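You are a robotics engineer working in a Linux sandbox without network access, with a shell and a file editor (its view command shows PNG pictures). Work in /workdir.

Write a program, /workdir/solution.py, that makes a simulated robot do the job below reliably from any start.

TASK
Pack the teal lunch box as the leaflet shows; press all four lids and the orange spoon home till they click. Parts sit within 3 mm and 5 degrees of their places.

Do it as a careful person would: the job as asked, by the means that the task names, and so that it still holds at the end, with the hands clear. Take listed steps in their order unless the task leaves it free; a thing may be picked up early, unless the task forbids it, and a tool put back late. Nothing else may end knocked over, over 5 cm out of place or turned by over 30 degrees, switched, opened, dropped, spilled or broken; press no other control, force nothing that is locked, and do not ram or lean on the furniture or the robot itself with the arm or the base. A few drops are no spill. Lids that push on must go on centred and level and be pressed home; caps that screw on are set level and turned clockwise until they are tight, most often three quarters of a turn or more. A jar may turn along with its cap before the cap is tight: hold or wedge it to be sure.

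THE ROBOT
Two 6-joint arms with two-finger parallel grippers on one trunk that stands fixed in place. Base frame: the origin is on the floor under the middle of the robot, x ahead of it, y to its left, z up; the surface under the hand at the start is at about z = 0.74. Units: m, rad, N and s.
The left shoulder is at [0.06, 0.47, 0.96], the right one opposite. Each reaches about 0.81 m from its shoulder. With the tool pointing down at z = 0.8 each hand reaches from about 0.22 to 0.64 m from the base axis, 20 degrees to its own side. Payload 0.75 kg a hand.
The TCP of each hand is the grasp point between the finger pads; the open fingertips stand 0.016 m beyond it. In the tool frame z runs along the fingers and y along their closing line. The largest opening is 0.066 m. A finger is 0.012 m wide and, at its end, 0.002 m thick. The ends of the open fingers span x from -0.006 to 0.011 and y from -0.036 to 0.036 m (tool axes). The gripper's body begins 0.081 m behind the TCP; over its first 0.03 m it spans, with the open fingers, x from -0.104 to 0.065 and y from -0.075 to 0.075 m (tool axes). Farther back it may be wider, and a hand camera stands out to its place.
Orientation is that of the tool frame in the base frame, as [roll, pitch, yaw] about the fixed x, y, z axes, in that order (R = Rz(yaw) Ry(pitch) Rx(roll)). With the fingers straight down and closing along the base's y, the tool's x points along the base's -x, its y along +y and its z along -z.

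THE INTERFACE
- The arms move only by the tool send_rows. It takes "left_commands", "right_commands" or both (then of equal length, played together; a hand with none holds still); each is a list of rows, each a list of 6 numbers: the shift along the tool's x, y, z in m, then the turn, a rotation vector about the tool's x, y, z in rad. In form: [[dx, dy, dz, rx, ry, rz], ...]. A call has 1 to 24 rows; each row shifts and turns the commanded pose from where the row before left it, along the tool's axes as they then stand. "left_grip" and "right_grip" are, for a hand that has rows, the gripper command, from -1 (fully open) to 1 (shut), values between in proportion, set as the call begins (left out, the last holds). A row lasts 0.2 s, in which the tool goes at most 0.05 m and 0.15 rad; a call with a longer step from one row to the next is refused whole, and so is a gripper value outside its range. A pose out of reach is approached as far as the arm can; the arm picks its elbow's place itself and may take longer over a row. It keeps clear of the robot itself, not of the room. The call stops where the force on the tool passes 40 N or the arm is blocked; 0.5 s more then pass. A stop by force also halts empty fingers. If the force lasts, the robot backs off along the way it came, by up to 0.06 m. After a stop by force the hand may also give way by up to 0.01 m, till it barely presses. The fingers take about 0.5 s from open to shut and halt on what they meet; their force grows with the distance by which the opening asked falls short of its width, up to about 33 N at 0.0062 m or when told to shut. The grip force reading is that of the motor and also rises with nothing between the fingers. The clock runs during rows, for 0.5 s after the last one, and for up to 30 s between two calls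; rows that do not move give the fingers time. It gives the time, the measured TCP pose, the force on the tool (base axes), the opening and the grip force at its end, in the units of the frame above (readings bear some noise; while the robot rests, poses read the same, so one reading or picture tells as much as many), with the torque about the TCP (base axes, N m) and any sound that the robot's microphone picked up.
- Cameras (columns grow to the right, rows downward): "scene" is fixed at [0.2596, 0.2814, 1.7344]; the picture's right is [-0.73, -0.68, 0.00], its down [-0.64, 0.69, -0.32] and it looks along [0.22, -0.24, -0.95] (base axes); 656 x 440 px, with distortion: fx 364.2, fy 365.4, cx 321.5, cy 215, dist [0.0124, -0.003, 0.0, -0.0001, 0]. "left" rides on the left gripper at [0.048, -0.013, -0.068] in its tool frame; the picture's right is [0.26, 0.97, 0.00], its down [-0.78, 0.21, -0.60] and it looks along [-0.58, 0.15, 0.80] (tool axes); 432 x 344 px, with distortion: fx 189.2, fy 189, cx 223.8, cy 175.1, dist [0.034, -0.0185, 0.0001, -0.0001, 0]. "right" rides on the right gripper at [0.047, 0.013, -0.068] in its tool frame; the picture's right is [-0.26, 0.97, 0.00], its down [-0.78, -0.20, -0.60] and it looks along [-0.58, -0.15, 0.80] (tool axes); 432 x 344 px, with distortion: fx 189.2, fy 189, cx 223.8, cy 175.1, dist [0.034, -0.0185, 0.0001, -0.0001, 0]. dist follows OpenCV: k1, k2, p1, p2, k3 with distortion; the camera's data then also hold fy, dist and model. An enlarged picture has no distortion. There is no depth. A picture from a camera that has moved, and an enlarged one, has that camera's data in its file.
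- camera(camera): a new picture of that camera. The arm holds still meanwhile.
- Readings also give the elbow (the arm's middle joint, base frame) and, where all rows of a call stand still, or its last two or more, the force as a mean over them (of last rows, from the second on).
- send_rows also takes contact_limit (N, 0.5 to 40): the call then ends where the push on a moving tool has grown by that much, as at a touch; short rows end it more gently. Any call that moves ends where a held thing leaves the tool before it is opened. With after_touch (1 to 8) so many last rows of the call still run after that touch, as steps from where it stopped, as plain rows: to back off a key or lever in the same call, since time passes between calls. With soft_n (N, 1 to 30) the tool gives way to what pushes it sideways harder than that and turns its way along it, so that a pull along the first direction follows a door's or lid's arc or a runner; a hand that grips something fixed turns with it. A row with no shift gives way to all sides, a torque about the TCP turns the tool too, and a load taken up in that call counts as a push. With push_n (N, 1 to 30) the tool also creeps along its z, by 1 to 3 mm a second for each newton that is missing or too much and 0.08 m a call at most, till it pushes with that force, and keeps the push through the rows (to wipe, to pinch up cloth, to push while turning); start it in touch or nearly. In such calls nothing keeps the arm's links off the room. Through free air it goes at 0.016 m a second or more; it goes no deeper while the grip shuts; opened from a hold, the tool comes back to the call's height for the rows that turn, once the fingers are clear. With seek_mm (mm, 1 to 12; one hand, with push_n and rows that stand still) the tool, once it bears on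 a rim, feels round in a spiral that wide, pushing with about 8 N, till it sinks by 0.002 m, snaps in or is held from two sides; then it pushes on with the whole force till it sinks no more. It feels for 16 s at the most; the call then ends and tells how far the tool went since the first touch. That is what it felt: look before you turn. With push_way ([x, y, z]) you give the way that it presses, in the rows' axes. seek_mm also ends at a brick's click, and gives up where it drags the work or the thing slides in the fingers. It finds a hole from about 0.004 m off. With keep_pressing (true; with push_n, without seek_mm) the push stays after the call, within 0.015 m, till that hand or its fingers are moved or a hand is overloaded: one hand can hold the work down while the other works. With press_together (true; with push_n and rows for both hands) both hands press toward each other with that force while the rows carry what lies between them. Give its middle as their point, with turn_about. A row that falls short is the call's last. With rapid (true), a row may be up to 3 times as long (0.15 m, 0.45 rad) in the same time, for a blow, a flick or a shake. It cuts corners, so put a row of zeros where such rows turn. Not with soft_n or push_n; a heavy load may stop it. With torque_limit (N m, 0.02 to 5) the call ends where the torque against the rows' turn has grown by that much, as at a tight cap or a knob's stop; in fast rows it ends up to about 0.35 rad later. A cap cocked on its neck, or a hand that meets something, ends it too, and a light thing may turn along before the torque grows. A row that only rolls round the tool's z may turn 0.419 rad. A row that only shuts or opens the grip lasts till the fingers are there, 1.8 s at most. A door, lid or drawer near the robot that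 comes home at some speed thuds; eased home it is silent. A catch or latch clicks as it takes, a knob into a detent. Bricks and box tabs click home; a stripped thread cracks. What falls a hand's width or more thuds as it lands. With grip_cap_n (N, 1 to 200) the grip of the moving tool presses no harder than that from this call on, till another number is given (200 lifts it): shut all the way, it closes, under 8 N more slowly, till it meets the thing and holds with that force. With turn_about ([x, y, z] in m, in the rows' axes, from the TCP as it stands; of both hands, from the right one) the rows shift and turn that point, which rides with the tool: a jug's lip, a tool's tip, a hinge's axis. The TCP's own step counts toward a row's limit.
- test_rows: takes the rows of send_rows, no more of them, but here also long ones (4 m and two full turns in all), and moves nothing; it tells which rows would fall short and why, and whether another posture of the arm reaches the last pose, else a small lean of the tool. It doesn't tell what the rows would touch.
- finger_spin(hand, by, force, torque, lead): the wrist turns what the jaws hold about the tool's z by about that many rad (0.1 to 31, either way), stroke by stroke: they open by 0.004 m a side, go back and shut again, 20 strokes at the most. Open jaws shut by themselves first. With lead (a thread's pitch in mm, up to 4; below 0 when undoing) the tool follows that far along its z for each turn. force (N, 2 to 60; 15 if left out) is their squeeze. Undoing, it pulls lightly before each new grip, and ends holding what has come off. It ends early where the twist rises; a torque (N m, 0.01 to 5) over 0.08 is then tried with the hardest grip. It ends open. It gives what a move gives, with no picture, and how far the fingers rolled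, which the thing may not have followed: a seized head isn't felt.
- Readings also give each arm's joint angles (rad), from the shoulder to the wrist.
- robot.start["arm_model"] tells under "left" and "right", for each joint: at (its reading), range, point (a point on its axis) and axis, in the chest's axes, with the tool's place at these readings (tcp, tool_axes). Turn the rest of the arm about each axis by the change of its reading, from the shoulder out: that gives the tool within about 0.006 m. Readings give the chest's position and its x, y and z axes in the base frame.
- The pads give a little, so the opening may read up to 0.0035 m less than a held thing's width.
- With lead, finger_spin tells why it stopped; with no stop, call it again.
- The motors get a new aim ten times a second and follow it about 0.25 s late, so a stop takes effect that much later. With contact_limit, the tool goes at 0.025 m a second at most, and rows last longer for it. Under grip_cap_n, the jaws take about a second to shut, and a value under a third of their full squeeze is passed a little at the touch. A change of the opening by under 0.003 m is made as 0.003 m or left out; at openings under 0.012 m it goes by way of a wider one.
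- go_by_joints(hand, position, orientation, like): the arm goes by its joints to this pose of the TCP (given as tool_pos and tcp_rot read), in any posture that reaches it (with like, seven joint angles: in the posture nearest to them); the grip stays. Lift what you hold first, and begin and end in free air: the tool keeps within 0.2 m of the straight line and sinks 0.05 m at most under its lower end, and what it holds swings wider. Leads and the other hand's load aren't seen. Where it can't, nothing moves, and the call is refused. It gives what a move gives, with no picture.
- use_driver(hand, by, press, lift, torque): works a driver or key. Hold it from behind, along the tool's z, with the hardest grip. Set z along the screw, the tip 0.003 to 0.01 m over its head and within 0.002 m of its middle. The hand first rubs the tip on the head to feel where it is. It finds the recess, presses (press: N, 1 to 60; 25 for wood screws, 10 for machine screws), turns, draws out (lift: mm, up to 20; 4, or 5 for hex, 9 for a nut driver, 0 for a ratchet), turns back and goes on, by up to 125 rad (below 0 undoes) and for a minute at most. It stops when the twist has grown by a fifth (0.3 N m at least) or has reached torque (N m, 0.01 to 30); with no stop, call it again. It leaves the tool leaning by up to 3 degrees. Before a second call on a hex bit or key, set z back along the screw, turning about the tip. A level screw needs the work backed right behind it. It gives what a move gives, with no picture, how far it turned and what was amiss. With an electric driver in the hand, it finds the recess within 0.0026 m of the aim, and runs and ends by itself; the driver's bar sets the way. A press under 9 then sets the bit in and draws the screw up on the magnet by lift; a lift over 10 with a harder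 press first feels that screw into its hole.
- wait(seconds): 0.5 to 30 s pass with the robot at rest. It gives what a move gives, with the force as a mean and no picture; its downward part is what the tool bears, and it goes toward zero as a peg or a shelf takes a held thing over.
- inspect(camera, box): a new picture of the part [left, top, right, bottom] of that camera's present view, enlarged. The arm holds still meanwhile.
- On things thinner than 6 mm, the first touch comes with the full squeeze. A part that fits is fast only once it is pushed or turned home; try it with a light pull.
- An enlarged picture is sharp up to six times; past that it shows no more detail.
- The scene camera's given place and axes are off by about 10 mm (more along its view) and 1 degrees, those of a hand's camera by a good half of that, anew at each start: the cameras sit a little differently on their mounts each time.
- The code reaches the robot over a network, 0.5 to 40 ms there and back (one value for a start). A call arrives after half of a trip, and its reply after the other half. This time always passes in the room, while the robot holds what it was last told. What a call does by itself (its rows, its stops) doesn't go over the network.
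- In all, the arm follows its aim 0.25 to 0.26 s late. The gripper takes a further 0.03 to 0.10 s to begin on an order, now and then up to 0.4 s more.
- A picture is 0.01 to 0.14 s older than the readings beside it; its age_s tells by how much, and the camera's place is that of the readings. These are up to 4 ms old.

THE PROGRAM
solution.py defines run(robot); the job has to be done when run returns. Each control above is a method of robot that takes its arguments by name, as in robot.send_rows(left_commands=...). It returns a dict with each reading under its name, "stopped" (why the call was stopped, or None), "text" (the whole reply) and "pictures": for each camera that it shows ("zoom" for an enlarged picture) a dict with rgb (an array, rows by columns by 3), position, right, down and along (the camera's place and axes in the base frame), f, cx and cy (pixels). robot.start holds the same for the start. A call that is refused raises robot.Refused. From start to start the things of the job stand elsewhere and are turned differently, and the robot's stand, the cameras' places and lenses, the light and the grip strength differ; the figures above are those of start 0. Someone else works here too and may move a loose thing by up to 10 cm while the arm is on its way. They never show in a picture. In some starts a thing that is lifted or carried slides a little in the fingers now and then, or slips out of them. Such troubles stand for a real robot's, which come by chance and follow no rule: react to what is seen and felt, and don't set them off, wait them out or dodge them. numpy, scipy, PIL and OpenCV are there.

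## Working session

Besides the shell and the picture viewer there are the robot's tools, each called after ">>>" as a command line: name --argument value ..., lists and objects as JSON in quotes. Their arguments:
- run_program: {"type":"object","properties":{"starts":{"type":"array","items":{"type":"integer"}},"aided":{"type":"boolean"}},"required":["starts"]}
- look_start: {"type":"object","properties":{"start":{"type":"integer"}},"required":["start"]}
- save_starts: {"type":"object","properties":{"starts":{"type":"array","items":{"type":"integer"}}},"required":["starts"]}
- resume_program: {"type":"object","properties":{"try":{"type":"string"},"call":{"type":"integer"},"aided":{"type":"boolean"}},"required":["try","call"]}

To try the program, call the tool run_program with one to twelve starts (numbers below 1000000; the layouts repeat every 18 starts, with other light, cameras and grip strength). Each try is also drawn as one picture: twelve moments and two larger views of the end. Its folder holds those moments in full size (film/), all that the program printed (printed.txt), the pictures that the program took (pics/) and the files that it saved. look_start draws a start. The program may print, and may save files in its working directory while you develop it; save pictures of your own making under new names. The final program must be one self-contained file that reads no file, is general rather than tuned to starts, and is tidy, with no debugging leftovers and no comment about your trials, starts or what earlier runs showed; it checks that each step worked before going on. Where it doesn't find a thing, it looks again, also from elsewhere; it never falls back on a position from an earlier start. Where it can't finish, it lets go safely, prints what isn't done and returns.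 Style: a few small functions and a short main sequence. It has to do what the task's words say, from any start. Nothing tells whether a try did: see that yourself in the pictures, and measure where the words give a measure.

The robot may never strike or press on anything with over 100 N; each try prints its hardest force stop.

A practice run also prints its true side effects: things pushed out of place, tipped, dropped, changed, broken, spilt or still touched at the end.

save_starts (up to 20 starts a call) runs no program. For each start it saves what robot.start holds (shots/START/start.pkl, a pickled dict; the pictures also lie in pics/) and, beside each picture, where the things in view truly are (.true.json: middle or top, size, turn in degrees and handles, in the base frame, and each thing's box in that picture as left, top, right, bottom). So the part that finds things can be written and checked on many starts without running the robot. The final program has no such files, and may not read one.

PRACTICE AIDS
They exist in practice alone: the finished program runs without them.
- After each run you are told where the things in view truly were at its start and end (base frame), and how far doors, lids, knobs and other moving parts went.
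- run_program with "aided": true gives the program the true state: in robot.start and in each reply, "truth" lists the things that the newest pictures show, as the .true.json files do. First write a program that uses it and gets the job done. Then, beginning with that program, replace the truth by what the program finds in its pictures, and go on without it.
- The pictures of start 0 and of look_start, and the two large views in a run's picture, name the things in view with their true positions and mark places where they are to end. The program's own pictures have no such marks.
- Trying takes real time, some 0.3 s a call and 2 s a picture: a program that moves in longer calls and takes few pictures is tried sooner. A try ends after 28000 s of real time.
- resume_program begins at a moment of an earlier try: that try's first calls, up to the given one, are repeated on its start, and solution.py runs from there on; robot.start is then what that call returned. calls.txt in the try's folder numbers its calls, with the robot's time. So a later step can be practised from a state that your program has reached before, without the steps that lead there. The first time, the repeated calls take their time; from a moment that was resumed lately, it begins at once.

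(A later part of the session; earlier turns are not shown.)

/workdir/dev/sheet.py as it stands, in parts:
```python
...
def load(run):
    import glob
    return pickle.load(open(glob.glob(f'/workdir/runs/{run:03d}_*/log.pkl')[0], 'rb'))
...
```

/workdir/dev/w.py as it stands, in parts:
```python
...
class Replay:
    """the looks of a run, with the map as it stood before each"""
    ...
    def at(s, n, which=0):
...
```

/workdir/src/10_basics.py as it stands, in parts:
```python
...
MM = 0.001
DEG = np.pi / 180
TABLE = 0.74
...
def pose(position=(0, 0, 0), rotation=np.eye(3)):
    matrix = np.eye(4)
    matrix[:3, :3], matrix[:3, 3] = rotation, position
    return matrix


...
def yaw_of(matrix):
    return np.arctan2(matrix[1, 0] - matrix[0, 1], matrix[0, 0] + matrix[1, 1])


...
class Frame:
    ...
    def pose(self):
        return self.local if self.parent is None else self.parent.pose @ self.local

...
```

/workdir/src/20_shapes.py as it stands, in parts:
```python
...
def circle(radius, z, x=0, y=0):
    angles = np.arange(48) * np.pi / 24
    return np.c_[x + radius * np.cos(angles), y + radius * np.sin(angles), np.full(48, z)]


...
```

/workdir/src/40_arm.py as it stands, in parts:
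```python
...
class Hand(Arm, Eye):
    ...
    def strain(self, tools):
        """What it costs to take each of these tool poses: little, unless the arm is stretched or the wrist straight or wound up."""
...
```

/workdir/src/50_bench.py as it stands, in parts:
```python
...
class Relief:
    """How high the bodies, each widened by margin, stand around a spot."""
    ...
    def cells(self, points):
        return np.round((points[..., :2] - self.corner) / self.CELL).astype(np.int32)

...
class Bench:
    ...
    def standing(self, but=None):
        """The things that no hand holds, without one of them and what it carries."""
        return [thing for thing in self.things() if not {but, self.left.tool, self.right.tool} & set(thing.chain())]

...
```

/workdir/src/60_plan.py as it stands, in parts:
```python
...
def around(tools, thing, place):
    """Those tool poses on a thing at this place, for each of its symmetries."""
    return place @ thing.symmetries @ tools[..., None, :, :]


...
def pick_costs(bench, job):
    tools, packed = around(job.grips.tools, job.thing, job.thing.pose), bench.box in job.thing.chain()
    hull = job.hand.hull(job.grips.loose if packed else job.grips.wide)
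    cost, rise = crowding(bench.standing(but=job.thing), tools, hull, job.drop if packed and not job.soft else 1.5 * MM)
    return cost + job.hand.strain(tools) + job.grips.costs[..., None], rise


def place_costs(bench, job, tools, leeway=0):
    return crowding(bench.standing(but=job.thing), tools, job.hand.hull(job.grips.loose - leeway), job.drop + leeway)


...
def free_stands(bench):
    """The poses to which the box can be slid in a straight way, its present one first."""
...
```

```bash
cd /workdir; ./p <<'EOF'
from w import *
def f(run, lo, hi, name):
    L = pickle.load(open(f'/workdir/runs/{run}/log.pkl', 'rb')); print('==', run)
    for i in range(lo - 1, hi):
        nm, kw, r, _ = L[i]
        if nm != 'send_rows': continue
        T = {x['name']: x for x in r.get('truth') or []}
        print(i + 1, len(kw.get('left_commands', [])), kw.get('left_grip', ''), r['time'], r['left_tool_pos'], r['left_force'], r['left_grip_width'], r['left_grip_force'], r.get('heard'), [(x['centre'], x.get('tilt')) for n, x in T.items() if n.startswith(name)])
    print(T)
f('021_start2', 325, 336, 'green'); f('021_start8', 480, 500, 'yellow'); f('021_start14', 404, 415, 'red'); f('021_start14', 366, 372, 'green')
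EOF
```

```text
== 021_start2
325 2  574.2 [0.4298, 0.0867, 0.8094] [-2.4, 2.6, 1.2] 0.0559 33.2 None [([0.426, 0.091, 0.764], 0), ([0.425, 0.091, 0.798], 1)]
326 2  575.1 [0.4306, 0.0857, 0.8004] [-3.3, 3.2, 0.9] 0.0559 33.4 None [([0.426, 0.091, 0.764], 0), ([0.426, 0.09, 0.789], 1)]
327 2  576.0 [0.4307, 0.086, 0.794] [-3.7, 4.3, 5.0] 0.0559 33.1 None [([0.426, 0.091, 0.764], 0), ([0.426, 0.091, 0.783], 0)]
330 2  578.3 [0.4309, 0.0859, 0.7939] [1.5, -2.2, 5.2] 0.0559 33.0 None [([0.426, 0.091, 0.764], 0), ([0.426, 0.091, 0.783], 0)]
331 2  579.5 [0.4307, 0.0861, 0.7938] [2.7, -2.4, 8.4] 0.0559 33.0 None [([0.426, 0.091, 0.764], 0), ([0.426, 0.091, 0.782], 0)]
332 3  580.6 [0.4306, 0.0863, 0.794] [-1.2, 0.1, 1.1] 0.0559 32.8 None [([0.426, 0.091, 0.764], 0), ([0.426, 0.091, 0.783], 0)]
333 3 -0.8144654088050314 581.9 [0.4308, 0.086, 0.7943] [-0.6, 0.0, 0.6] 0.0598 0.1 snap [([0.426, 0.091, 0.764], 0), ([0.426, 0.091, 0.783], 0)]
334 7  583.9 [0.4294, 0.0871, 0.8075] [3.7, -3.7, -1.0] 0.0598 0.2 None [([0.426, 0.091, 0.764], 0), ([0.426, 0.091, 0.783], 0)]
335 7  585.8 [0.4303, 0.086, 0.8315] [-0.6, -0.5, -1.9] 0.0598 0.0 None [([0.426, 0.091, 0.764], 0), ([0.426, 0.091, 0.783], 0)]
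336 3 -1.0 587.1 [0.4306, 0.0855, 0.8329] [0.0, -0.8, -1.8] 0.0658 0.0 None [([0.426, 0.091, 0.764], 0), ([0.426, 0.091, 0.783], 0)]
{'teal lunch box': {'name': 'teal lunch box', 'centre': [0.375, 0.027, 0.769], 'size': [0.228, 0.158, 0.058], 'yaw': -95.0, 'tilt': 0, 'foot_top_z': [0.74, 0.798]}, 'long divider': {'name': 'long divider', 'centre': [0.386, 0.025, 0.767], 'size': [0.221, 0.007, 0.046], 'yaw': -95.0, 'tilt': 0, 'foot_top_z': [0.744, 0.79]}, 'short divider': {'name': 'short divider', 'centre': [0.342, 0.023, 0.767], 'size': [0.086, 0.003, 0.046], 'yaw': 175.0, 'tilt': 0, 'foot_top_z': [0.744, 0.79]}, 'green guacamole pot': {'name': 'green guacamole pot', 'centre': [0.426, 0.091, 0.764], 'size': [0.05, 0.05, 0.04], 'yaw': 15.0, 'tilt': 0, 'foot_top_z': [0.744, 0.784]}, 'red salsa pot': {'name': 'red salsa pot', 'centre': [0.42, 0.022, 0.764], 'size': [0.05, 0.05, 0.04], 'yaw': -6.0, 'tilt': 0, 'foot_top_z': [0.744, 0.784]}, 'yellow queso pot': {'name': 'yellow queso pot', 'centre': [0.414, -0.046, 0.764], 'size': [0.05, 0.05, 0.04], 'yaw': -31.0, 'tilt': 0, 'foot_top_z': [0.744, 0.784]}, 'foil burrito': {'name': 'foil burrito', 'centre': [0.324, 0.355, 0.762], 'size': [0.104, 0.036, 0.036], 'yaw': -90.0, 'tilt': 2, 'foot_top_z': [0.743, 0.781]}, 'blue ice pack': {'name': 'blue ice pack', 'centre': [0.315, 0.242, 0.766], 'size': [0.072, 0.02, 0.045], 'yaw': 0.0, 'tilt': 0, 'foot_top_z': [0.744, 0.789]}, 'mandarin': {'name': 'mandarin', 'centre': [0.402, 0.242, 0.762], 'size': [0.05, 0.05, 0.037], 'yaw': 0.0, 'tilt': 0, 'foot_top_z': [0.744, 0.781]}, 'green pot lid': {'name': 'green pot lid', 'centre': [0.426, 0.091, 0.783], 'size': [0.057, 0.057, 0.011], 'yaw': -5.0, 'tilt': 0, 'foot_top_z': [0.777, 0.788]}, 'red pot lid': {'name': 'red pot lid', 'centre': [0.486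, 0.234, 0.749], 'size': [0.057, 0.057, 0.011], 'yaw': 0.0, 'tilt': 0, 'foot_top_z': [0.744, 0.755]}, 'yellow pot lid': {'name': 'yellow pot lid', 'centre': [0.486, 0.386, 0.749], 'size': [0.057, 0.057, 0.011], 'yaw': 0.0, 'tilt': 0, 'foot_top_z': [0.744, 0.755]}, 'lunch box lid': {'name': 'lunch box lid', 'centre': [0.348, -0.24, 0.757], 'size': [0.232, 0.162, 0.027], 'yaw': -93.0, 'tilt': 0, 'foot_top_z': [0.744, 0.771]}, 'orange spoon': {'name': 'orange spoon', 'centre': [0.474, -0.203, 0.749], 'size': [0.133, 0.032, 0.011], 'yaw': -98.0, 'tilt': 0, 'foot_top_z': [0.744, 0.755]}}
== 021_start8
480 2  862.0 [0.4503, 0.015, 0.8056] [-2.9, 3.8, 1.4] 0.0554 28.9 None [([0.455, 0.016, 0.764], 0), ([0.455, 0.017, 0.79], 2)]
481 2  862.9 [0.4506, 0.013, 0.7987] [-4.5, 5.0, 2.4] 0.0554 28.9 None [([0.455, 0.016, 0.764], 0), ([0.455, 0.015, 0.783], 2)]
484 2  865.3 [0.4508, 0.013, 0.7985] [2.5, -3.8, 4.6] 0.0554 29.1 None [([0.456, 0.016, 0.764], 0), ([0.456, 0.016, 0.783], 2)]
485 2  866.2 [0.4502, 0.0138, 0.7977] [2.4, -3.7, 6.9] 0.0554 28.7 None [([0.455, 0.016, 0.764], 0), ([0.455, 0.016, 0.782], 1)]
486 3  867.4 [0.4506, 0.0137, 0.7986] [-1.0, 0.4, 3.9] 0.0554 29.0 None [([0.455, 0.016, 0.764], 0), ([0.455, 0.016, 0.783], 1)]
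487 3 -0.8144654088050314 868.7 [0.4502, 0.0147, 0.7982] [-0.5, 0.8, 0.5] 0.0597 0.1 None [([0.455, 0.016, 0.764], 0), ([0.455, 0.016, 0.783], 0)]
488 7  870.6 [0.4496, 0.0173, 0.8104] [1.8, -2.9, -1.3] 0.0597 0.0 None [([0.455, 0.016, 0.764], 0), ([0.455, 0.016, 0.783], 0)]
489 7  872.6 [0.4481, 0.0182, 0.8308] [0.7, -0.8, -0.9] 0.0597 0.0 None [([0.455, 0.016, 0.764], 0), ([0.455, 0.016, 0.783], 0)]
490 3 -1.0 873.9 [0.4482, 0.0182, 0.8313] [0.4, -0.6, -2.0] 0.0657 0.0 None [([0.455, 0.016, 0.764], 0), ([0.455, 0.016, 0.783], 0)]
493 3 1.0 877.1 [0.4494, 0.0176, 0.8329] [0.2, -2.5, -1.1] 0.0 22.5 None [([0.455, 0.016, 0.764], 0), ([0.455, 0.016, 0.783], 0)]
494 7  879.1 [0.4473, 0.0175, 0.8257] [3.0, -3.5, -2.1] 0.0 22.3 None [([0.455, 0.016, 0.764], 0), ([0.455, 0.016, 0.783], 0)]
495 7  881.0 [0.4498, 0.015, 0.8277] [-2.2, 3.8, 0.4] 0.0 22.6 None [([0.455, 0.016, 0.764], 0), ([0.455, 0.016, 0.783], 0)]
496 4  882.3 [0.4496, 0.0144, 0.8276] [-0.1, 0.0, 1.1] 0.0 22.0 None [([0.455, 0.016, 0.764], 0), ([0.455, 0.016, 0.783], 0)]
497 19  886.7 [0.4481, 0.0142, 0.8148] [-3.5, 3.6, 0.7] 0.0 22.5 None [([0.455, 0.016, 0.764], 0), ([0.455, 0.016, 0.783], 0)]
498 2  887.6 [0.4483, 0.0136, 0.8074] [-3.4, 4.3, 1.9] 0.0 22.4 snap [([0.455, 0.016, 0.764], 0), ([0.455, 0.016, 0.783], 0)]
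499 2  888.5 [0.4485, 0.0133, 0.8072] [2.7, -5.6, 4.6] 0.0 22.6 None [([0.455, 0.016, 0.764], 0), ([0.455, 0.016, 0.783], 0)]
500 2  889.5 [0.4479, 0.0139, 0.8073] [4.4, -4.7, 8.1] 0.0 22.7 None [([0.455, 0.016, 0.764], 1), ([0.455, 0.016, 0.783], 1)]
{'teal lunch box': {'name': 'teal lunch box', 'centre': [0.408, 0.085, 0.769], 'size': [0.228, 0.158, 0.058], 'yaw': -89.0, 'tilt': 0, 'foot_top_z': [0.74, 0.798]}, 'long divider': {'name': 'long divider', 'centre': [0.418, 0.084, 0.767], 'size': [0.221, 0.007, 0.046], 'yaw': -89.0, 'tilt': 0, 'foot_top_z': [0.744, 0.79]}, 'short divider': {'name': 'short divider', 'centre': [0.375, 0.078, 0.767], 'size': [0.086, 0.003, 0.046], 'yaw': -179.0, 'tilt': 0, 'foot_top_z': [0.744, 0.79]}, 'green guacamole pot': {'name': 'green guacamole pot', 'centre': [0.452, 0.155, 0.764], 'size': [0.05, 0.05, 0.04], 'yaw': -32.0, 'tilt': 0, 'foot_top_z': [0.744, 0.784]}, 'red salsa pot': {'name': 'red salsa pot', 'centre': [0.453, 0.086, 0.764], 'size': [0.05, 0.05, 0.04], 'yaw': -13.0, 'tilt': 0, 'foot_top_z': [0.744, 0.784]}, 'yellow queso pot': {'name': 'yellow queso pot', 'centre': [0.455, 0.016, 0.764], 'size': [0.05, 0.05, 0.04], 'yaw': -5.0, 'tilt': 1, 'foot_top_z': [0.744, 0.785]}, 'foil burrito': {'name': 'foil burrito', 'centre': [0.352, 0.363, 0.762], 'size': [0.104, 0.036, 0.036], 'yaw': -135.0, 'tilt': 11, 'foot_top_z': [0.741, 0.784]}, 'blue ice pack': {'name': 'blue ice pack', 'centre': [0.357, 0.287, 0.766], 'size': [0.072, 0.02, 0.045], 'yaw': 0.0, 'tilt': 0, 'foot_top_z': [0.744, 0.789]}, 'mandarin': {'name': 'mandarin', 'centre': [0.444, 0.288, 0.762], 'size': [0.05, 0.05, 0.037], 'yaw': 0.0, 'tilt': 0, 'foot_top_z': [0.744, 0.781]}, 'green pot lid': {'name': 'green pot lid', 'centre': [0.452, 0.155, 0.782], 'size': [0.057,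 0.057, 0.011], 'yaw': 0.0, 'tilt': 0, 'foot_top_z': [0.776, 0.787]}, 'red pot lid': {'name': 'red pot lid', 'centre': [0.453, 0.086, 0.782], 'size': [0.057, 0.057, 0.011], 'yaw': 16.0, 'tilt': 0, 'foot_top_z': [0.776, 0.787]}, 'yellow pot lid': {'name': 'yellow pot lid', 'centre': [0.455, 0.016, 0.783], 'size': [0.057, 0.057, 0.011], 'yaw': -89.0, 'tilt': 1, 'foot_top_z': [0.777, 0.789]}, 'lunch box lid': {'name': 'lunch box lid', 'centre': [0.384, -0.185, 0.757], 'size': [0.232, 0.162, 0.027], 'yaw': -93.0, 'tilt': 0, 'foot_top_z': [0.744, 0.771]}, 'orange spoon': {'name': 'orange spoon', 'centre': [0.502, -0.191, 0.749], 'size': [0.133, 0.032, 0.011], 'yaw': -93.0, 'tilt': 0, 'foot_top_z': [0.744, 0.755]}}
== 021_start14
404 2  713.9 [0.4022, -0.013, 0.8174] [-2.3, 3.7, 1.3] 0.0556 28.5 None [([0.403, -0.014, 0.764], 0), ([0.402, -0.014, 0.798], 2)]
405 2  714.9 [0.4027, -0.014, 0.8084] [-2.8, 4.4, 0.2] 0.0556 29.4 None [([0.403, -0.014, 0.764], 0), ([0.403, -0.014, 0.789], 2)]
406 2  715.8 [0.4038, -0.0153, 0.8035] [-4.0, 4.6, 3.4] 0.0556 29.5 None [([0.403, -0.015, 0.765], 2), ([0.403, -0.015, 0.784], 4)]
409 2  718.6 [0.4046, -0.0153, 0.8026] [-1.2, 1.6, 7.5] 0.0556 28.4 None [([0.403, -0.015, 0.765], 2), ([0.404, -0.016, 0.783], 4)]
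410 2  719.5 [0.4033, -0.0146, 0.8012] [-1.5, 0.5, 5.3] 0.0556 29.1 snap [([0.403, -0.014, 0.764], 1), ([0.403, -0.015, 0.782], 1)]
411 3  720.7 [0.4032, -0.0144, 0.8012] [-0.7, 0.4, 4.3] 0.0556 28.8 None [([0.403, -0.014, 0.764], 1), ([0.403, -0.015, 0.782], 1)]
412 3 -0.8144654088050314 722.0 [0.4037, -0.0144, 0.8013] [-1.6, 1.9, 0.6] 0.0596 0.0 None [([0.403, -0.014, 0.764], 0), ([0.403, -0.014, 0.782], 0)]
413 7  724.0 [0.4028, -0.0134, 0.8102] [1.7, -3.0, -1.9] 0.0596 0.1 None [([0.403, -0.014, 0.764], 0), ([0.403, -0.014, 0.782], 0)]
414 7  725.9 [0.4041, -0.0123, 0.8277] [0.1, 0.7, -1.9] 0.0596 0.1 None [([0.403, -0.014, 0.764], 0), ([0.403, -0.014, 0.782], 0)]
415 3 -1.0 727.2 [0.4045, -0.0122, 0.829] [1.4, -0.7, -0.6] 0.0656 0.0 None [([0.403, -0.014, 0.764], 0), ([0.403, -0.014, 0.782], 0)]
{'teal lunch box': {'name': 'teal lunch box', 'centre': [0.397, 0.031, 0.769], 'size': [0.228, 0.158, 0.058], 'yaw': -173.0, 'tilt': 0, 'foot_top_z': [0.74, 0.798]}, 'long divider': {'name': 'long divider', 'centre': [0.398, 0.021, 0.767], 'size': [0.221, 0.007, 0.046], 'yaw': -173.0, 'tilt': 0, 'foot_top_z': [0.744, 0.79]}, 'short divider': {'name': 'short divider', 'centre': [0.388, 0.063, 0.767], 'size': [0.086, 0.003, 0.046], 'yaw': -83.0, 'tilt': 0, 'foot_top_z': [0.744, 0.79]}, 'green guacamole pot': {'name': 'green guacamole pot', 'centre': [0.472, -0.006, 0.764], 'size': [0.05, 0.05, 0.04], 'yaw': -35.0, 'tilt': 0, 'foot_top_z': [0.744, 0.784]}, 'red salsa pot': {'name': 'red salsa pot', 'centre': [0.403, -0.014, 0.764], 'size': [0.05, 0.05, 0.04], 'yaw': -52.0, 'tilt': 0, 'foot_top_z': [0.744, 0.784]}, 'yellow queso pot': {'name': 'yellow queso pot', 'centre': [0.334, -0.022, 0.764], 'size': [0.05, 0.05, 0.04], 'yaw': -77.0, 'tilt': 0, 'foot_top_z': [0.744, 0.784]},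 'foil burrito': {'name': 'foil burrito', 'centre': [0.336, 0.305, 0.762], 'size': [0.104, 0.036, 0.036], 'yaw': -90.0, 'tilt': 2, 'foot_top_z': [0.743, 0.781]}, 'blue ice pack': {'name': 'blue ice pack', 'centre': [0.326, 0.192, 0.766], 'size': [0.072, 0.02, 0.045], 'yaw': 0.0, 'tilt': 0, 'foot_top_z': [0.744, 0.789]}, 'mandarin': {'name': 'mandarin', 'centre': [0.413, 0.192, 0.762], 'size': [0.05, 0.05, 0.037], 'yaw': 0.0, 'tilt': 0, 'foot_top_z': [0.744, 0.781]}, 'green pot lid': {'name': 'green pot lid', 'centre': [0.472, -0.006, 0.782], 'size': [0.057, 0.057, 0.011], 'yaw': 23.0, 'tilt': 0, 'foot_top_z': [0.776, 0.787]}, 'red pot lid': {'name': 'red pot lid', 'centre': [0.403, -0.014, 0.782], 'size': [0.057, 0.057, 0.011], 'yaw': -7.0, 'tilt': 0, 'foot_top_z': [0.776, 0.787]}, 'yellow pot lid': {'name': 'yellow pot lid', 'centre': [0.497, 0.336, 0.749], 'size': [0.057, 0.057, 0.011], 'yaw': 0.0, 'tilt': 0, 'foot_top_z': [0.744, 0.755]}, 'lunch box lid': {'name': 'lunch box lid', 'centre': [0.356, -0.288, 0.757], 'size': [0.232, 0.162, 0.027], 'yaw': -88.0, 'tilt': 0, 'foot_top_z': [0.744, 0.771]}, 'orange spoon': {'name': 'orange spoon', 'centre': [0.475, -0.285, 0.749], 'size': [0.133, 0.032, 0.011], 'yaw': -88.0, 'tilt': 0, 'foot_top_z': [0.744, 0.755]}}
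== 021_start14
366 2  649.8 [0.4714, -0.0011, 0.8136] [-2.8, 4.2, 0.7] 0.0 20.7 None [([0.472, -0.006, 0.764], 0), ([0.472, -0.006, 0.783], 0)]
367 1  650.5 [0.4712, -0.0011, 0.8113] [-3.7, 4.2, 2.9] 0.0 20.7 None [([0.472, -0.006, 0.764], 0), ([0.472, -0.006, 0.783], 0)]
368 2  651.7 [0.4718, -0.0014, 0.8111] [0.6, -0.2, 5.3] 0.0 20.9 None [([0.472, -0.006, 0.764], 0), ([0.472, -0.006, 0.783], 0)]
369 2  652.6 [0.4715, -0.0013, 0.8108] [2.1, -1.6, 5.8] 0.0 20.5 None [([0.472, -0.006, 0.764], 0), ([0.472, -0.006, 0.783], 0)]
370 2  653.5 [0.4712, -0.0008, 0.8096] [2.0, -2.9, 10.2] 0.0 20.5 snap [([0.472, -0.006, 0.764], 1), ([0.472, -0.006, 0.782], 1)]
371 3  654.7 [0.4714, -0.001, 0.8101] [-2.7, 2.5, -0.4] 0.0 20.7 None [([0.472, -0.006, 0.764], 0), ([0.472, -0.006, 0.782], 0)]
372 7  656.7 [0.4728, 0.0018, 0.8274] [0.6, 0.3, -1.6] 0.0 20.1 None [([0.472, -0.006, 0.764], 0), ([0.472, -0.006, 0.782], 0)]
{'teal lunch box': {'name': 'teal lunch box', 'centre': [0.397, 0.031, 0.769], 'size': [0.228, 0.158, 0.058], 'yaw': -173.0, 'tilt': 0, 'foot_top_z': [0.74, 0.798]}, 'long divider': {'name': 'long divider', 'centre': [0.398, 0.021, 0.767], 'size': [0.221, 0.007, 0.046], 'yaw': -173.0, 'tilt': 0, 'foot_top_z': [0.744, 0.79]}, 'short divider': {'name': 'short divider', 'centre': [0.388, 0.063, 0.767], 'size': [0.086, 0.003, 0.046], 'yaw': -83.0, 'tilt': 0, 'foot_top_z': [0.744, 0.79]}, 'green guacamole pot': {'name': 'green guacamole pot', 'centre': [0.472, -0.006, 0.764], 'size': [0.05, 0.05, 0.04], 'yaw': -35.0, 'tilt': 0, 'foot_top_z': [0.744, 0.784]}, 'red salsa pot': {'name': 'red salsa pot', 'centre': [0.403, -0.014, 0.764], 'size': [0.05, 0.05, 0.04], 'yaw': -52.0, 'tilt': 0, 'foot_top_z': [0.744, 0.784]}, 'yellow queso pot': {'name': 'yellow queso pot', 'centre': [0.333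, -0.022, 0.764], 'size': [0.05, 0.05, 0.04], 'yaw': -77.0, 'tilt': 0, 'foot_top_z': [0.744, 0.784]}, 'foil burrito': {'name': 'foil burrito', 'centre': [0.336, 0.305, 0.762], 'size': [0.104, 0.036, 0.036], 'yaw': -90.0, 'tilt': 2, 'foot_top_z': [0.743, 0.781]}, 'blue ice pack': {'name': 'blue ice pack', 'centre': [0.326, 0.192, 0.766], 'size': [0.072, 0.02, 0.045], 'yaw': 0.0, 'tilt': 0, 'foot_top_z': [0.744, 0.789]}, 'mandarin': {'name': 'mandarin', 'centre': [0.413, 0.192, 0.762], 'size': [0.05, 0.05, 0.037], 'yaw': 0.0, 'tilt': 0, 'foot_top_z': [0.744, 0.781]}, 'green pot lid': {'name': 'green pot lid', 'centre': [0.472, -0.006, 0.782], 'size': [0.057, 0.057, 0.011], 'yaw': 23.0, 'tilt': 0, 'foot_top_z': [0.776, 0.787]}, 'red pot lid': {'name': 'red pot lid', 'centre': [0.497, 0.184, 0.749], 'size': [0.057, 0.057, 0.011], 'yaw': 0.0, 'tilt': 0, 'foot_top_z': [0.744, 0.755]}, 'yellow pot lid': {'name': 'yellow pot lid', 'centre': [0.497, 0.336, 0.749], 'size': [0.057, 0.057, 0.011], 'yaw': 0.0, 'tilt': 0, 'foot_top_z': [0.744, 0.755]}, 'lunch box lid': {'name': 'lunch box lid', 'centre': [0.356, -0.288, 0.757], 'size': [0.232, 0.162, 0.027], 'yaw': -88.0, 'tilt': 0, 'foot_top_z': [0.744, 0.771]}, 'orange spoon': {'name': 'orange spoon', 'centre': [0.475, -0.285, 0.749], 'size': [0.133, 0.032, 0.011], 'yaw': -88.0, 'tilt': 0, 'foot_top_z': [0.744, 0.755]}}
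```

```bash
cd /workdir; ./lg 021_start0 150 226 | cut -c1-250 | head -60; ls runs/021_start0/v01[5-9]*
```

```text
150 look l [0.2 0.1 -0.1 0 0 0] r [-0.2 0.1 -0.1 -0.1 0 0.1] tealunbox:.78/214 shodiv:.84/103 shodiv:.86/74
150 END short divider [0.7 0 0] done true [39 -33 -2] yaw -90 tilt [0, 0] map-true [-1.2 -0.1 0.4]
150 choose_stand -> (array([480.7, -0.8]), -89, None) cpu 1.2
150 fetch green guacamole pot
150 choose_grip -> ('[0 0 26.9] [-24 0 0]', '[-24 0 0]') cpu 0.1
152 look r [0.4 2.8 1.2 0 -0.1 0] tealunbox:.76/160 greguapot:.15/35
155 look l [1.6 3.6 -5.2 -1 2 -1.9] tealunbox:.86/40 greguapot:.31/68
155 TROUBLE green guacamole pot: the green guacamole pot is not where it was
157 take_stock
159 look l [-1.1 1.8 -0.2 0.2 0 -0.4] tealunbox:.87/151
160 look s [0.1 0.1 1.5 0 0 0.1] tealunbox:.96/174
161 look s [0 0 -1.5 0 0 0] tealunbox:.90/46
162 look s [0 0 1.3 0 0 0] tealunbox:.82/91
162 find_again green guacamole pot
163 look s [0 0 -1 0 0 0] tealunbox:.92/56
163 seek -> True cpu 1.1
163 choose_stand -> (array([482.9 , -2.3]), -90, ('left', '[-75 -77.5 48] [0 0 0]', array([386.9 , -34.3]), -84)) cpu 1.3
166 look l [3.6 5.5 0.4 -1.3 1.1 -0.9] tealunbox:.85/56
169 look l [0.3 0.3 0.1 0.1 -0.1 -0.1] tealunbox:.74/76
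172 lower True [-0.5 -0.7 -0.9 0.4 -0.5 0.4]
173 grip l 0 -> 2.5 33.3
178 find_again teal lunch box
181 look s [0.1 0 -0.2 0 0 0] greguapot:.59/28
181 look s [0 0 -0.6 0 0 0] tealunbox:.81/94 greguapot:.59/28
181 seek -> True cpu 2.7
181 fetch green guacamole pot
181 choose_grip -> ('[0 0 26] [-12 0 0]', '[-12 0 0]') cpu 0.1
184 look l [1.4 1.9 1.6 1.4 -1.2 0.3] greguapot:.36/60
184 TROUBLE green guacamole pot: the green guacamole pot is not where it was
186 take_stock
188 look l [4.7 1.8 0.9 -0.3 -0.2 -0.6] tealunbox:.77/145
189 look s [0 -0.2 -0.2 0 0 0] tealunbox:.95/144
190 look s [0 0 -0.7 0 0 0] tealunbox:.91/39
191 look s [0 0 0 0 0 0] tealunbox:.96/89
191 find_again green guacamole pot
192 look s [0 0 -0.2 0 0 0] tealunbox:.92/46
192 seek -> True cpu 0.5
192 choose_stand -> (array([400.6, -30.6]), -83, ('left', '[-75 -77.5 48] [0 0 0]', array([388.6, -22.6]), -89)) cpu 1.3
195 look l [5 -1.9 -0.5 -0.1 -0.6 -0.7] tealunbox:.73/58
199 look l [0 0 0.2 -0.1 0 0] tealunbox:.67/55
202 lower True [0.1 -0.1 0.5 -0.2 0 0.1]
203 grip l 0 -> 2.5 32.8
208 find_again teal lunch box
210 look s [0 0 -0.6 0 0 0] greguapot:.59/28
210 look s [0 0 -0.2 0 0 0] tealunbox:.83/94 greguapot:.59/28
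210 seek -> True cpu 2.8
210 fetch green guacamole pot
210 choose_grip -> ('[0 0 26] [-12 0 0]', '[-12 0 0]') cpu 0.1
213 look l [-0.1 -0.7 -0.1 0.4 0.2 0.2] greguapot:.33/59
213 TROUBLE green guacamole pot: the green guacamole pot is not where it was
215 take_stock
217 look l [2.7 1.2 0.8 0.1 0 -0.2] tealunbox:.77/155
218 look s [-0.1 -0.1 0.9 0 0 0] tealunbox:.97/145
219 look s [0 0 -0.7 0 0 0] tealunbox:.89/43
220 look s [0 0 1.3 0 0 0] tealunbox:.96/88
220 find_again green guacamole pot
221 look s [0 0 -1 0 0 0] tealunbox:.91/50
221 seek -> True cpu 0.5
221 choose_stand -> (array([393.9, -19.3]), -88, None) cpu 1.2
221 fetch green guacamole pot
runs/021_start0/v0150l.jpg
runs/021_start0/v0150r.jpg
runs/021_start0/v0152r.jpg
runs/021_start0/v0155l.jpg
runs/021_start0/v0159l.jpg
runs/021_start0/v0160s.jpg
runs/021_start0/v0161s.jpg
runs/021_start0/v0162s.jpg
runs/021_start0/v0163s.jpg
runs/021_start0/v0166l.jpg
runs/021_start0/v0169l.jpg
runs/021_start0/v0181s.jpg
runs/021_start0/v0184l.jpg
runs/021_start0/v0188l.jpg
runs/021_start0/v0189s.jpg
runs/021_start0/v0190s.jpg
runs/021_start0/v0191s.jpg
runs/021_start0/v0192s.jpg
runs/021_start0/v0195l.jpg
runs/021_start0/v0199l.jpg
```

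```bash
cd /workdir; ./show 021_start0 2 155l 184l 163s 021_start2:177l
```

```text
(no output)
```

View /workdir/pics/a.png

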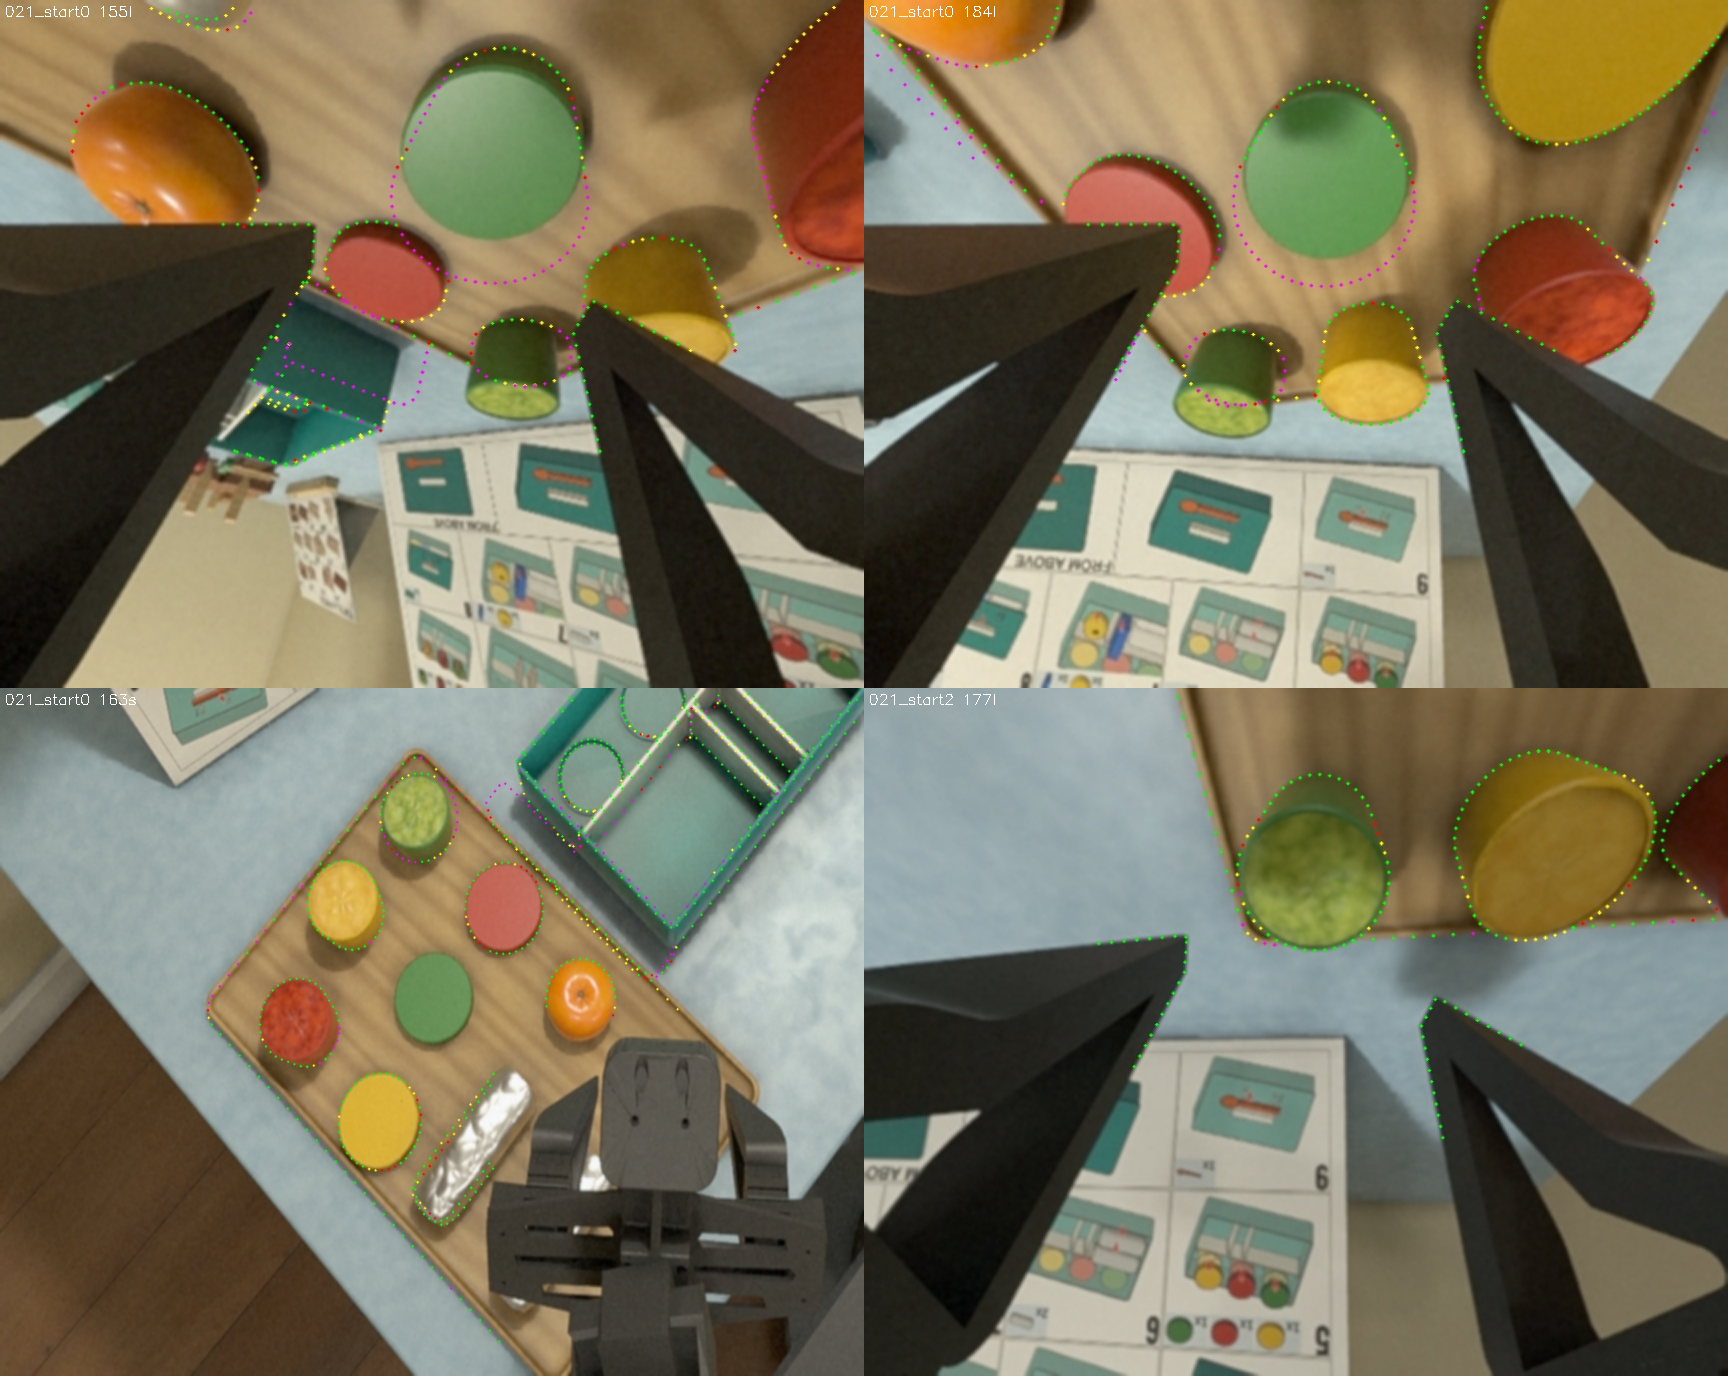

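```bash
cd /workdir; head -32 runs/021_start0/log.txt | cut -c1-330; echo; grep -E "^\[(11[0-9]|12[0-3]) " runs/021_start16/log.txt | cut -c1-300;  grep -E "choose_stand" runs/021_start16/log.txt | head -8| cut -c1-300; echo;  grep -E "^\[(57[0-3]) " runs/021_start17/log.txt | cut -c1-400
```

```text
[3 4 6]   swoop travel l [-2.81  2.33  2.93 -1.2  -0.88  0.06]
[5 10 12]   swoop travel r [-2.26 -0.89  4.19  0.77 -0.65  0.23]
[5 10 12] seek   
[6 10 14]   look s [0. 0. 0. 0. 0. 0.] 
[6 10 17]   look s [ 0.29 -0.37  0.87  0.09  0.07  0.  ] tealunbox:0.75/97
[6 10 17]   seek -> True cpu 1.5
[6 10 17] seek   
[7 13 20]   swoop travel l [-0.46  1.49 -1.06 -0.43 -0.36  0.02]
[8 13 21]   look l [ 0.84 -3.69 -0.69  2.86 -2.2  -1.12] tealunbox:0.88/147
[9 13 23]   look s [-0.03  0.06 -0.35  0.01  0.    0.03] tealunbox:0.73/67
[9 13 24]   look s [ 0.05 -0.04 -0.32 -0.   -0.    0.  ] tealunbox:0.69/67 boa:0.93/56
[9 13 24]   seek -> True cpu 1.2
[9 13 24] seek    
[10 13 26]   look s [ 0.05  0.01  0.01 -0.   -0.    0.  ] tealunbox:0.73/69 boa:0.88/64
[10 13 28]   seek -> True cpu 1.6
[10 13 28] seek   
[11 13 32]   look s [-0.04  0.04  1.08  0.    0.   -0.  ] tealunbox:0.71/112 grepotlid:0.40/16 redpotlid:0.76/29 foibur:0.66/20 bluicepac:0.61/27 boa:0.83/20
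[11 13 33]   look s [ 0.08 -0.08  0.89 -0.   -0.01 -0.01] tealunbox:0.69/112 grepotlid:0.40/16 redpotlid:0.82/29 foibur:0.68/20 bluicepac:0.58/27 boa:0.83/20 tra:0.78/91
[11 13 33]   seek -> True cpu 1.7
[11 13 33] seek    
[12 13 37]   look s [-0.05  0.05  1.52  0.02  0.   -0.01] tealunbox:0.74/115 redpotlid:0.80/16 bluicepac:0.55/29 boa:0.71/10 tra:0.70/100
[12 13 38]   look s [-0.01 -0.07  0.91  0.01  0.   -0.01] tealunbox:0.75/115 londiv:0.82/61 redpotlid:0.80/16 bluicepac:0.55/29 boa:0.71/10 tra:0.71/100
[12 13 42]   look s [-0.03  0.    0.02  0.02  0.01  0.  ] tealunbox:0.74/115 lunboxlid:0.96/170 londiv:0.83/61 shodiv:0.79/44 shodiv:0.79/43 redpotlid:0.80/16 bluicepac:0.55/29 boa:0.71/10 tra:0.72/99
[12 13 44]   seek -> True cpu 4.9
[13 13 50]   look l [ 0.02 -0.15  1.17 -0.24 -0.02 -0.32] tealunbox:0.82/167 lunboxlid:0.64/10 londiv:0.72/39 shodiv:0.06/14 shodiv:0.62/36 foibur:0.32/12 bluicepac:0.12/20 oraspo:0.75/36 tra:0.71/10
[14 13 53]   look r [ 6.73 -1.66  3.23  2.67  0.59 -1.73] tealunbox:0.82/149 greguapot:0.14/32 redsalpot:0.80/21 yelquepot:0.81/28 grepotlid:0.18/13 redpotlid:0.61/14 yelpotlid:0.75/12 foibur:0.27/12 bluicepac:0.06/13 man:0.77/27 boa:0.57/26
[14 13 53] choose_stand 
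[14 13 55]   choose_stand -> (array([481.26,  -2.46]), -89, None) cpu 1.7
[14 13 55] fetch long divider
[14 13 55] choose_grip long divider
[14 13 56]   choose_grip -> ('[65.    0.   31.95] [-24.   0. 180.]', '[-24.   0. 180.]') cpu 0.1
[15 28 58]   grip r 65.9 -> 65.9 0.0

[110 225 315]   lower True [ 0.54 -0.66  0.69 -0.02 -0.6   0.02]
[111 226 317]   grip l 0.0 -> 2.6 33.0
[114 230 320]   grip l 13.0 -> 13.6 0.0
[116 234 322] find_again teal lunch box
[116 234 322] seek   
[117 238 325]   swoop travel l [-1.9   2.08 -0.9  -0.89 -1.27 -0.09]
[118 238 327]   look s [ 0.05  0.09 -0.34  0.   -0.    0.01] lunboxlid:0.68/69 shodiv:0.66/43 shodiv:0.67/42 greguapot:0.70/16 grepotlid:0.81/17 redpotlid:0.88/28 foibur:0.63/35 foibur:0.68/25 bluicepac:0.89/32 man:0.62/25 oraspo:0.82/47 boa:0.75/59 tra:0.81/65
[118 238 329]   look s [ 0.03  0.    0.03 -0.    0.01 -0.  ] tealunbox:0.79/98 lunboxlid:0.68/68 londiv:0.81/54 shodiv:0.66/43 shodiv:0.67/42 greguapot:0.70/16 grepotlid:0.81/17 redpotlid:0.87/27 foibur:0.65/35 foibur:0.68/25 bluicepac:0.86/32 man:0.69/25 oraspo:0.84/47 boa:0.80/55 tra:0.81/64
[118 238 329]   seek -> True cpu 3.1
[118 238 329] fetch short divider
[118 238 329] choose_grip short divider
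[118 238 329] TROUBLE short divider: no grip reaches both the thing and its place
[119 242 332]   grip r 69.0 -> 66.0 0.2
[120 244 333] choose_stand 
[120 244 335]   choose_stand -> (array([410.29, 158.45]), -77, None) cpu 1.6
[120 244 335] fetch short divider
[120 244 335] choose_grip short divider
[120 244 335] TROUBLE short divider: no grip reaches both the thing and its place
[121 247 336]   grip r 69.0 -> 66.0 0.1
[122 249 338] choose_stand 
[122 249 339]   choose_stand -> (array([410.29, 158.45]), -77, None) cpu 1.5
[122 249 339] fetch short divider
[122 249 339] choose_grip short divider
[122 249 340] TROUBLE short divider: no grip reaches both the thing and its place
[123 252 341]   grip r 69.0 -> 66.0 0.0
[16 15 56] choose_stand 
[16 15 59]   choose_stand -> (array([484.94, 155.42]), -91, ('left', '[-112.5   48.    48. ] [-0.  0. 90.]', array([400.94, 155.42]), -79)) cpu 1.8
[95 185 280] choose_stand 
[95 185 282]   choose_stand -> (array([405.95, 165.22]), -78, ('left', '[ 75.  -77.5  48. ] [-0.  0. -0.]', array([405.95, 157.22]), -78)) cpu 1.6
[120 244 333] choose_stand 
[120 244 335]   choose_stand -> (array([410.29, 158.45]), -77, None) cpu 1.6
[122 249 338] choose_stand 
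[122 249 339]   choose_stand -> (array([410.29, 158.45]), -77, None) cpu 1.5

[570 1007 1261]   look l [ 0.33 -0.25 -0.66  0.25 -0.28  0.29] r [-0.1  -0.01  0.01  0.    0.02  0.01] tealunbox:0.83/245 lunboxlid:0.63/50 londiv:0.85/106 shodiv:0.75/59 shodiv:0.82/57 grepotlid:0.74/72 yelpotlid:0.67/14 foibur:0.75/83 foibur:0.00/14 bluicepac:0.84/21 boa:0.53/15 tra:0.83/20
[570 1007 1262] END foil burrito [2.3 0.  0. ] done true [-54. -56.  -7.] yaw 0 tilt [2, 2] map-true [ 0.22 -0.12  0.4 ]
[570 1007 1262] choose_stand 
[570 1007 1263]   choose_stand -> (array([380.26,  52.39]), 0, None) cpu 0.6
[570 1007 1263] fetch foil burrito
[570 1007 1263] choose_grip foil burrito
[570 1007 1263] TROUBLE foil burrito: no grip reaches both the thing and its place
[571 1010 1264]   grip l 69.1 -> 66.1 0.2
[572 1011 1265] choose_stand 
[572 1011 1266]   choose_stand -> (array([380.26,  52.39]), 0, None) cpu 0.6
[572 1011 1266] fetch foil burrito
[572 1011 1266] choose_grip foil burrito
[572 1011 1266] TROUBLE foil burrito: no grip reaches both the thing and its place
[573 1013 1267]   grip l 69.1 -> 66.1 0.0
```

```bash
cd /workdir; ls dev shots | head -80; ls shots | wc -l; sed -n 1,60p dev/t5.py
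```

```text
dev:
a1.py
a2.py
best.pkl
cams5.pkl
cams5b.pkl
cams5c.pkl
cams8.pkl
e1.py
e10.py
e11.py
e12.py
e13.py
e14.py
e2.py
e3.py
e4.py
e5.py
e6.py
e7.py
e8.py
e9.py
ed.py
explib.py
fingersets.pkl
g1.py
g10.py
g2.py
g3.py
g4.py
g5.py
g6.py
g7.py
g8.py
g9.py
geo.py
k.py
leaf.py
none.py
old_arm.py
old_basics.py
old_colour.py
old_vision.py
ortho.py
rec.py
rows6.pkl
sheet.py
smoke.py
t1.py
t2.py
t3.py
t5.py
t6.py
t7.py
v.py
w.py

shots:
0
1
10
11
12
13
14
15
16
17
2
3
4
5
6
7
8
9
18
# lid-to-box error over recorded frames
from w import *
import w
def lid_frames(run, flip=False, show=True):
    R = Replay(run); out = []
    for n in sorted({e[0] for e in R.S if len(e[2]) == 2 and e[-1]['hands'][1]['load'] is not None and e[-1]['names'][e[-1]['hands'][1]['load']] == 'lunch box lid'}):
        b, jobs, P, focus, loose = R.at(n); lid = jobs[13].thing
        if focus is not b.box: continue
        if flip: b.box.local = b.box.local @ at(yaw=180)
        M = b.adjust(P, focus, loose); M = b.adjust(P, focus, loose)
        v = w.versus(b, lid, b.box)
        if 'map-true' in v:
            e = np.array(v.split('map-true')[1].strip(' []').split(), float); out.append(e)
            if show: print(n, v.split('yaw')[0], e.round(1), f'{M[b.box].share:.2f}/{M[b.box].count} {M[lid].share:.2f}')
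    out = np.array(out); print(run, 'mean', out.mean(0), 'rms', np.sqrt((out ** 2).mean(0)), flush=True)
```

```bash
cd /workdir; ./p <<'EOF'
from w import *
R = Replay('021_start16'); n = max(x[0] for x in R.S); b, jobs, P, f, l = R.at(n, -1)
job = jobs[1]; box = b.box
print([(t.name, (t.pose[:2,3]/MM).round(), round(yaw_of(t.pose)/DEG)) for t in b.kit if t.radius > 0.1 or 'short' in t.name], b.right.bias / U)
st = free_stands(b); print(len(st), st[:, :2, 3].min(0), st[:, :2, 3].max(0))
pc = pick_costs(b, job)[0]; print('pick', pc.min((1, 2)).reshape(-1, 2, 5).round(1))
tools = around(job.grips.held, job.thing, job.place); c = place_costs(b, job, tools)[0]; s = job.hand.strain(tools)
print('place', c[:, 0].min(1).reshape(-1, 2, 5).round(1), s[:, 0].min(1).reshape(-1, 2, 5).round(1))
H = Relief(b.standing(), np.array([0.4, 0.15]), 0).heights
im = cv2.applyColorMap((np.sqrt((H - TABLE).clip(0, 0.07) / 0.07) * 255).astype(np.uint8), cv2.COLORMAP_JET)
r = Relief([], np.array([0.4, 0.15]), 0)
for s_ in st: cv2.circle(im, tuple(r.cells(s_[:3, 3]).tolist()), 3, (255, 255, 255), -1)
cv2.imwrite('pics/a.png', cv2.resize(im[::-1], (900, 900)))
EOF
```

```text
[('teal lunch box', array([410., 158.]), -77), ('lunch box lid', array([ 372., -115.]), 89), ('long divider', array([423., 159.]), -77), ('short divider', array([ 591., -179.]), -91), ('short divider', array([594., -59.]), -91), ('board', array([473., 410.]), -89), ('surroundings', array([473., 410.]), -89), ('tray', array([ 460., -115.]), -91), ('surroundings', array([ 460., -115.]), -91)] [12.73  7.51  7.37  0.13 -1.17  2.05]
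41 [0.39 0.15] [0.43 0.17]
pick [[[3.7 2.  1.5 1.8 2.6]
  [3.7 2.  1.5 1.8 2.6]]

 [[3.3 3.  2.4 2.4 3.1]
  [3.4 2.1 1.7 2.3 3.1]]

 [[3.4 2.1 1.7 2.3 3.1]
  [3.3 3.  2.4 2.4 3.1]]

 [[3.8 4.7 3.8 3.7 4.1]
  [3.8 2.7 2.5 3.3 4.1]]

 [[3.8 2.7 2.5 3.3 4.1]
  [3.8 4.7 3.8 3.7 4.1]]]
place [[[0.  0.  0.  0.  0. ]
  [0.  0.  0.  0.  0. ]]

 [[0.  0.  0.  0.  0. ]
  [0.  0.  0.  0.  0. ]]

 [[0.  0.  0.  0.  0. ]
  [0.  0.  0.  0.  0. ]]

 [[0.3 0.  0.  0.  0. ]
  [0.  0.7 0.6 0.7 1. ]]

 [[0.  0.7 0.6 0.7 1. ]
  [0.3 0.  0.  0.  0. ]]] [[[73.5 63.4 54.7 49.4 46.7]
  [73.5 63.4 54.7 49.4 46.7]]

 [[69.1 67.3 57.6 51.5 48.4]
  [70.8 59.8 52.2 47.5 45.2]]

 [[70.8 59.8 52.2 47.5 45.2]
  [69.1 67.3 57.6 51.5 48.4]]

 [[65.5 71.1 60.5 53.7 50.2]
  [67.  57.1 50.2 46.1  4.1]]

 [[67.  57.1 50.2 46.1  4.1]
  [65.5 71.1 60.5 53.7 50.2]]]
```

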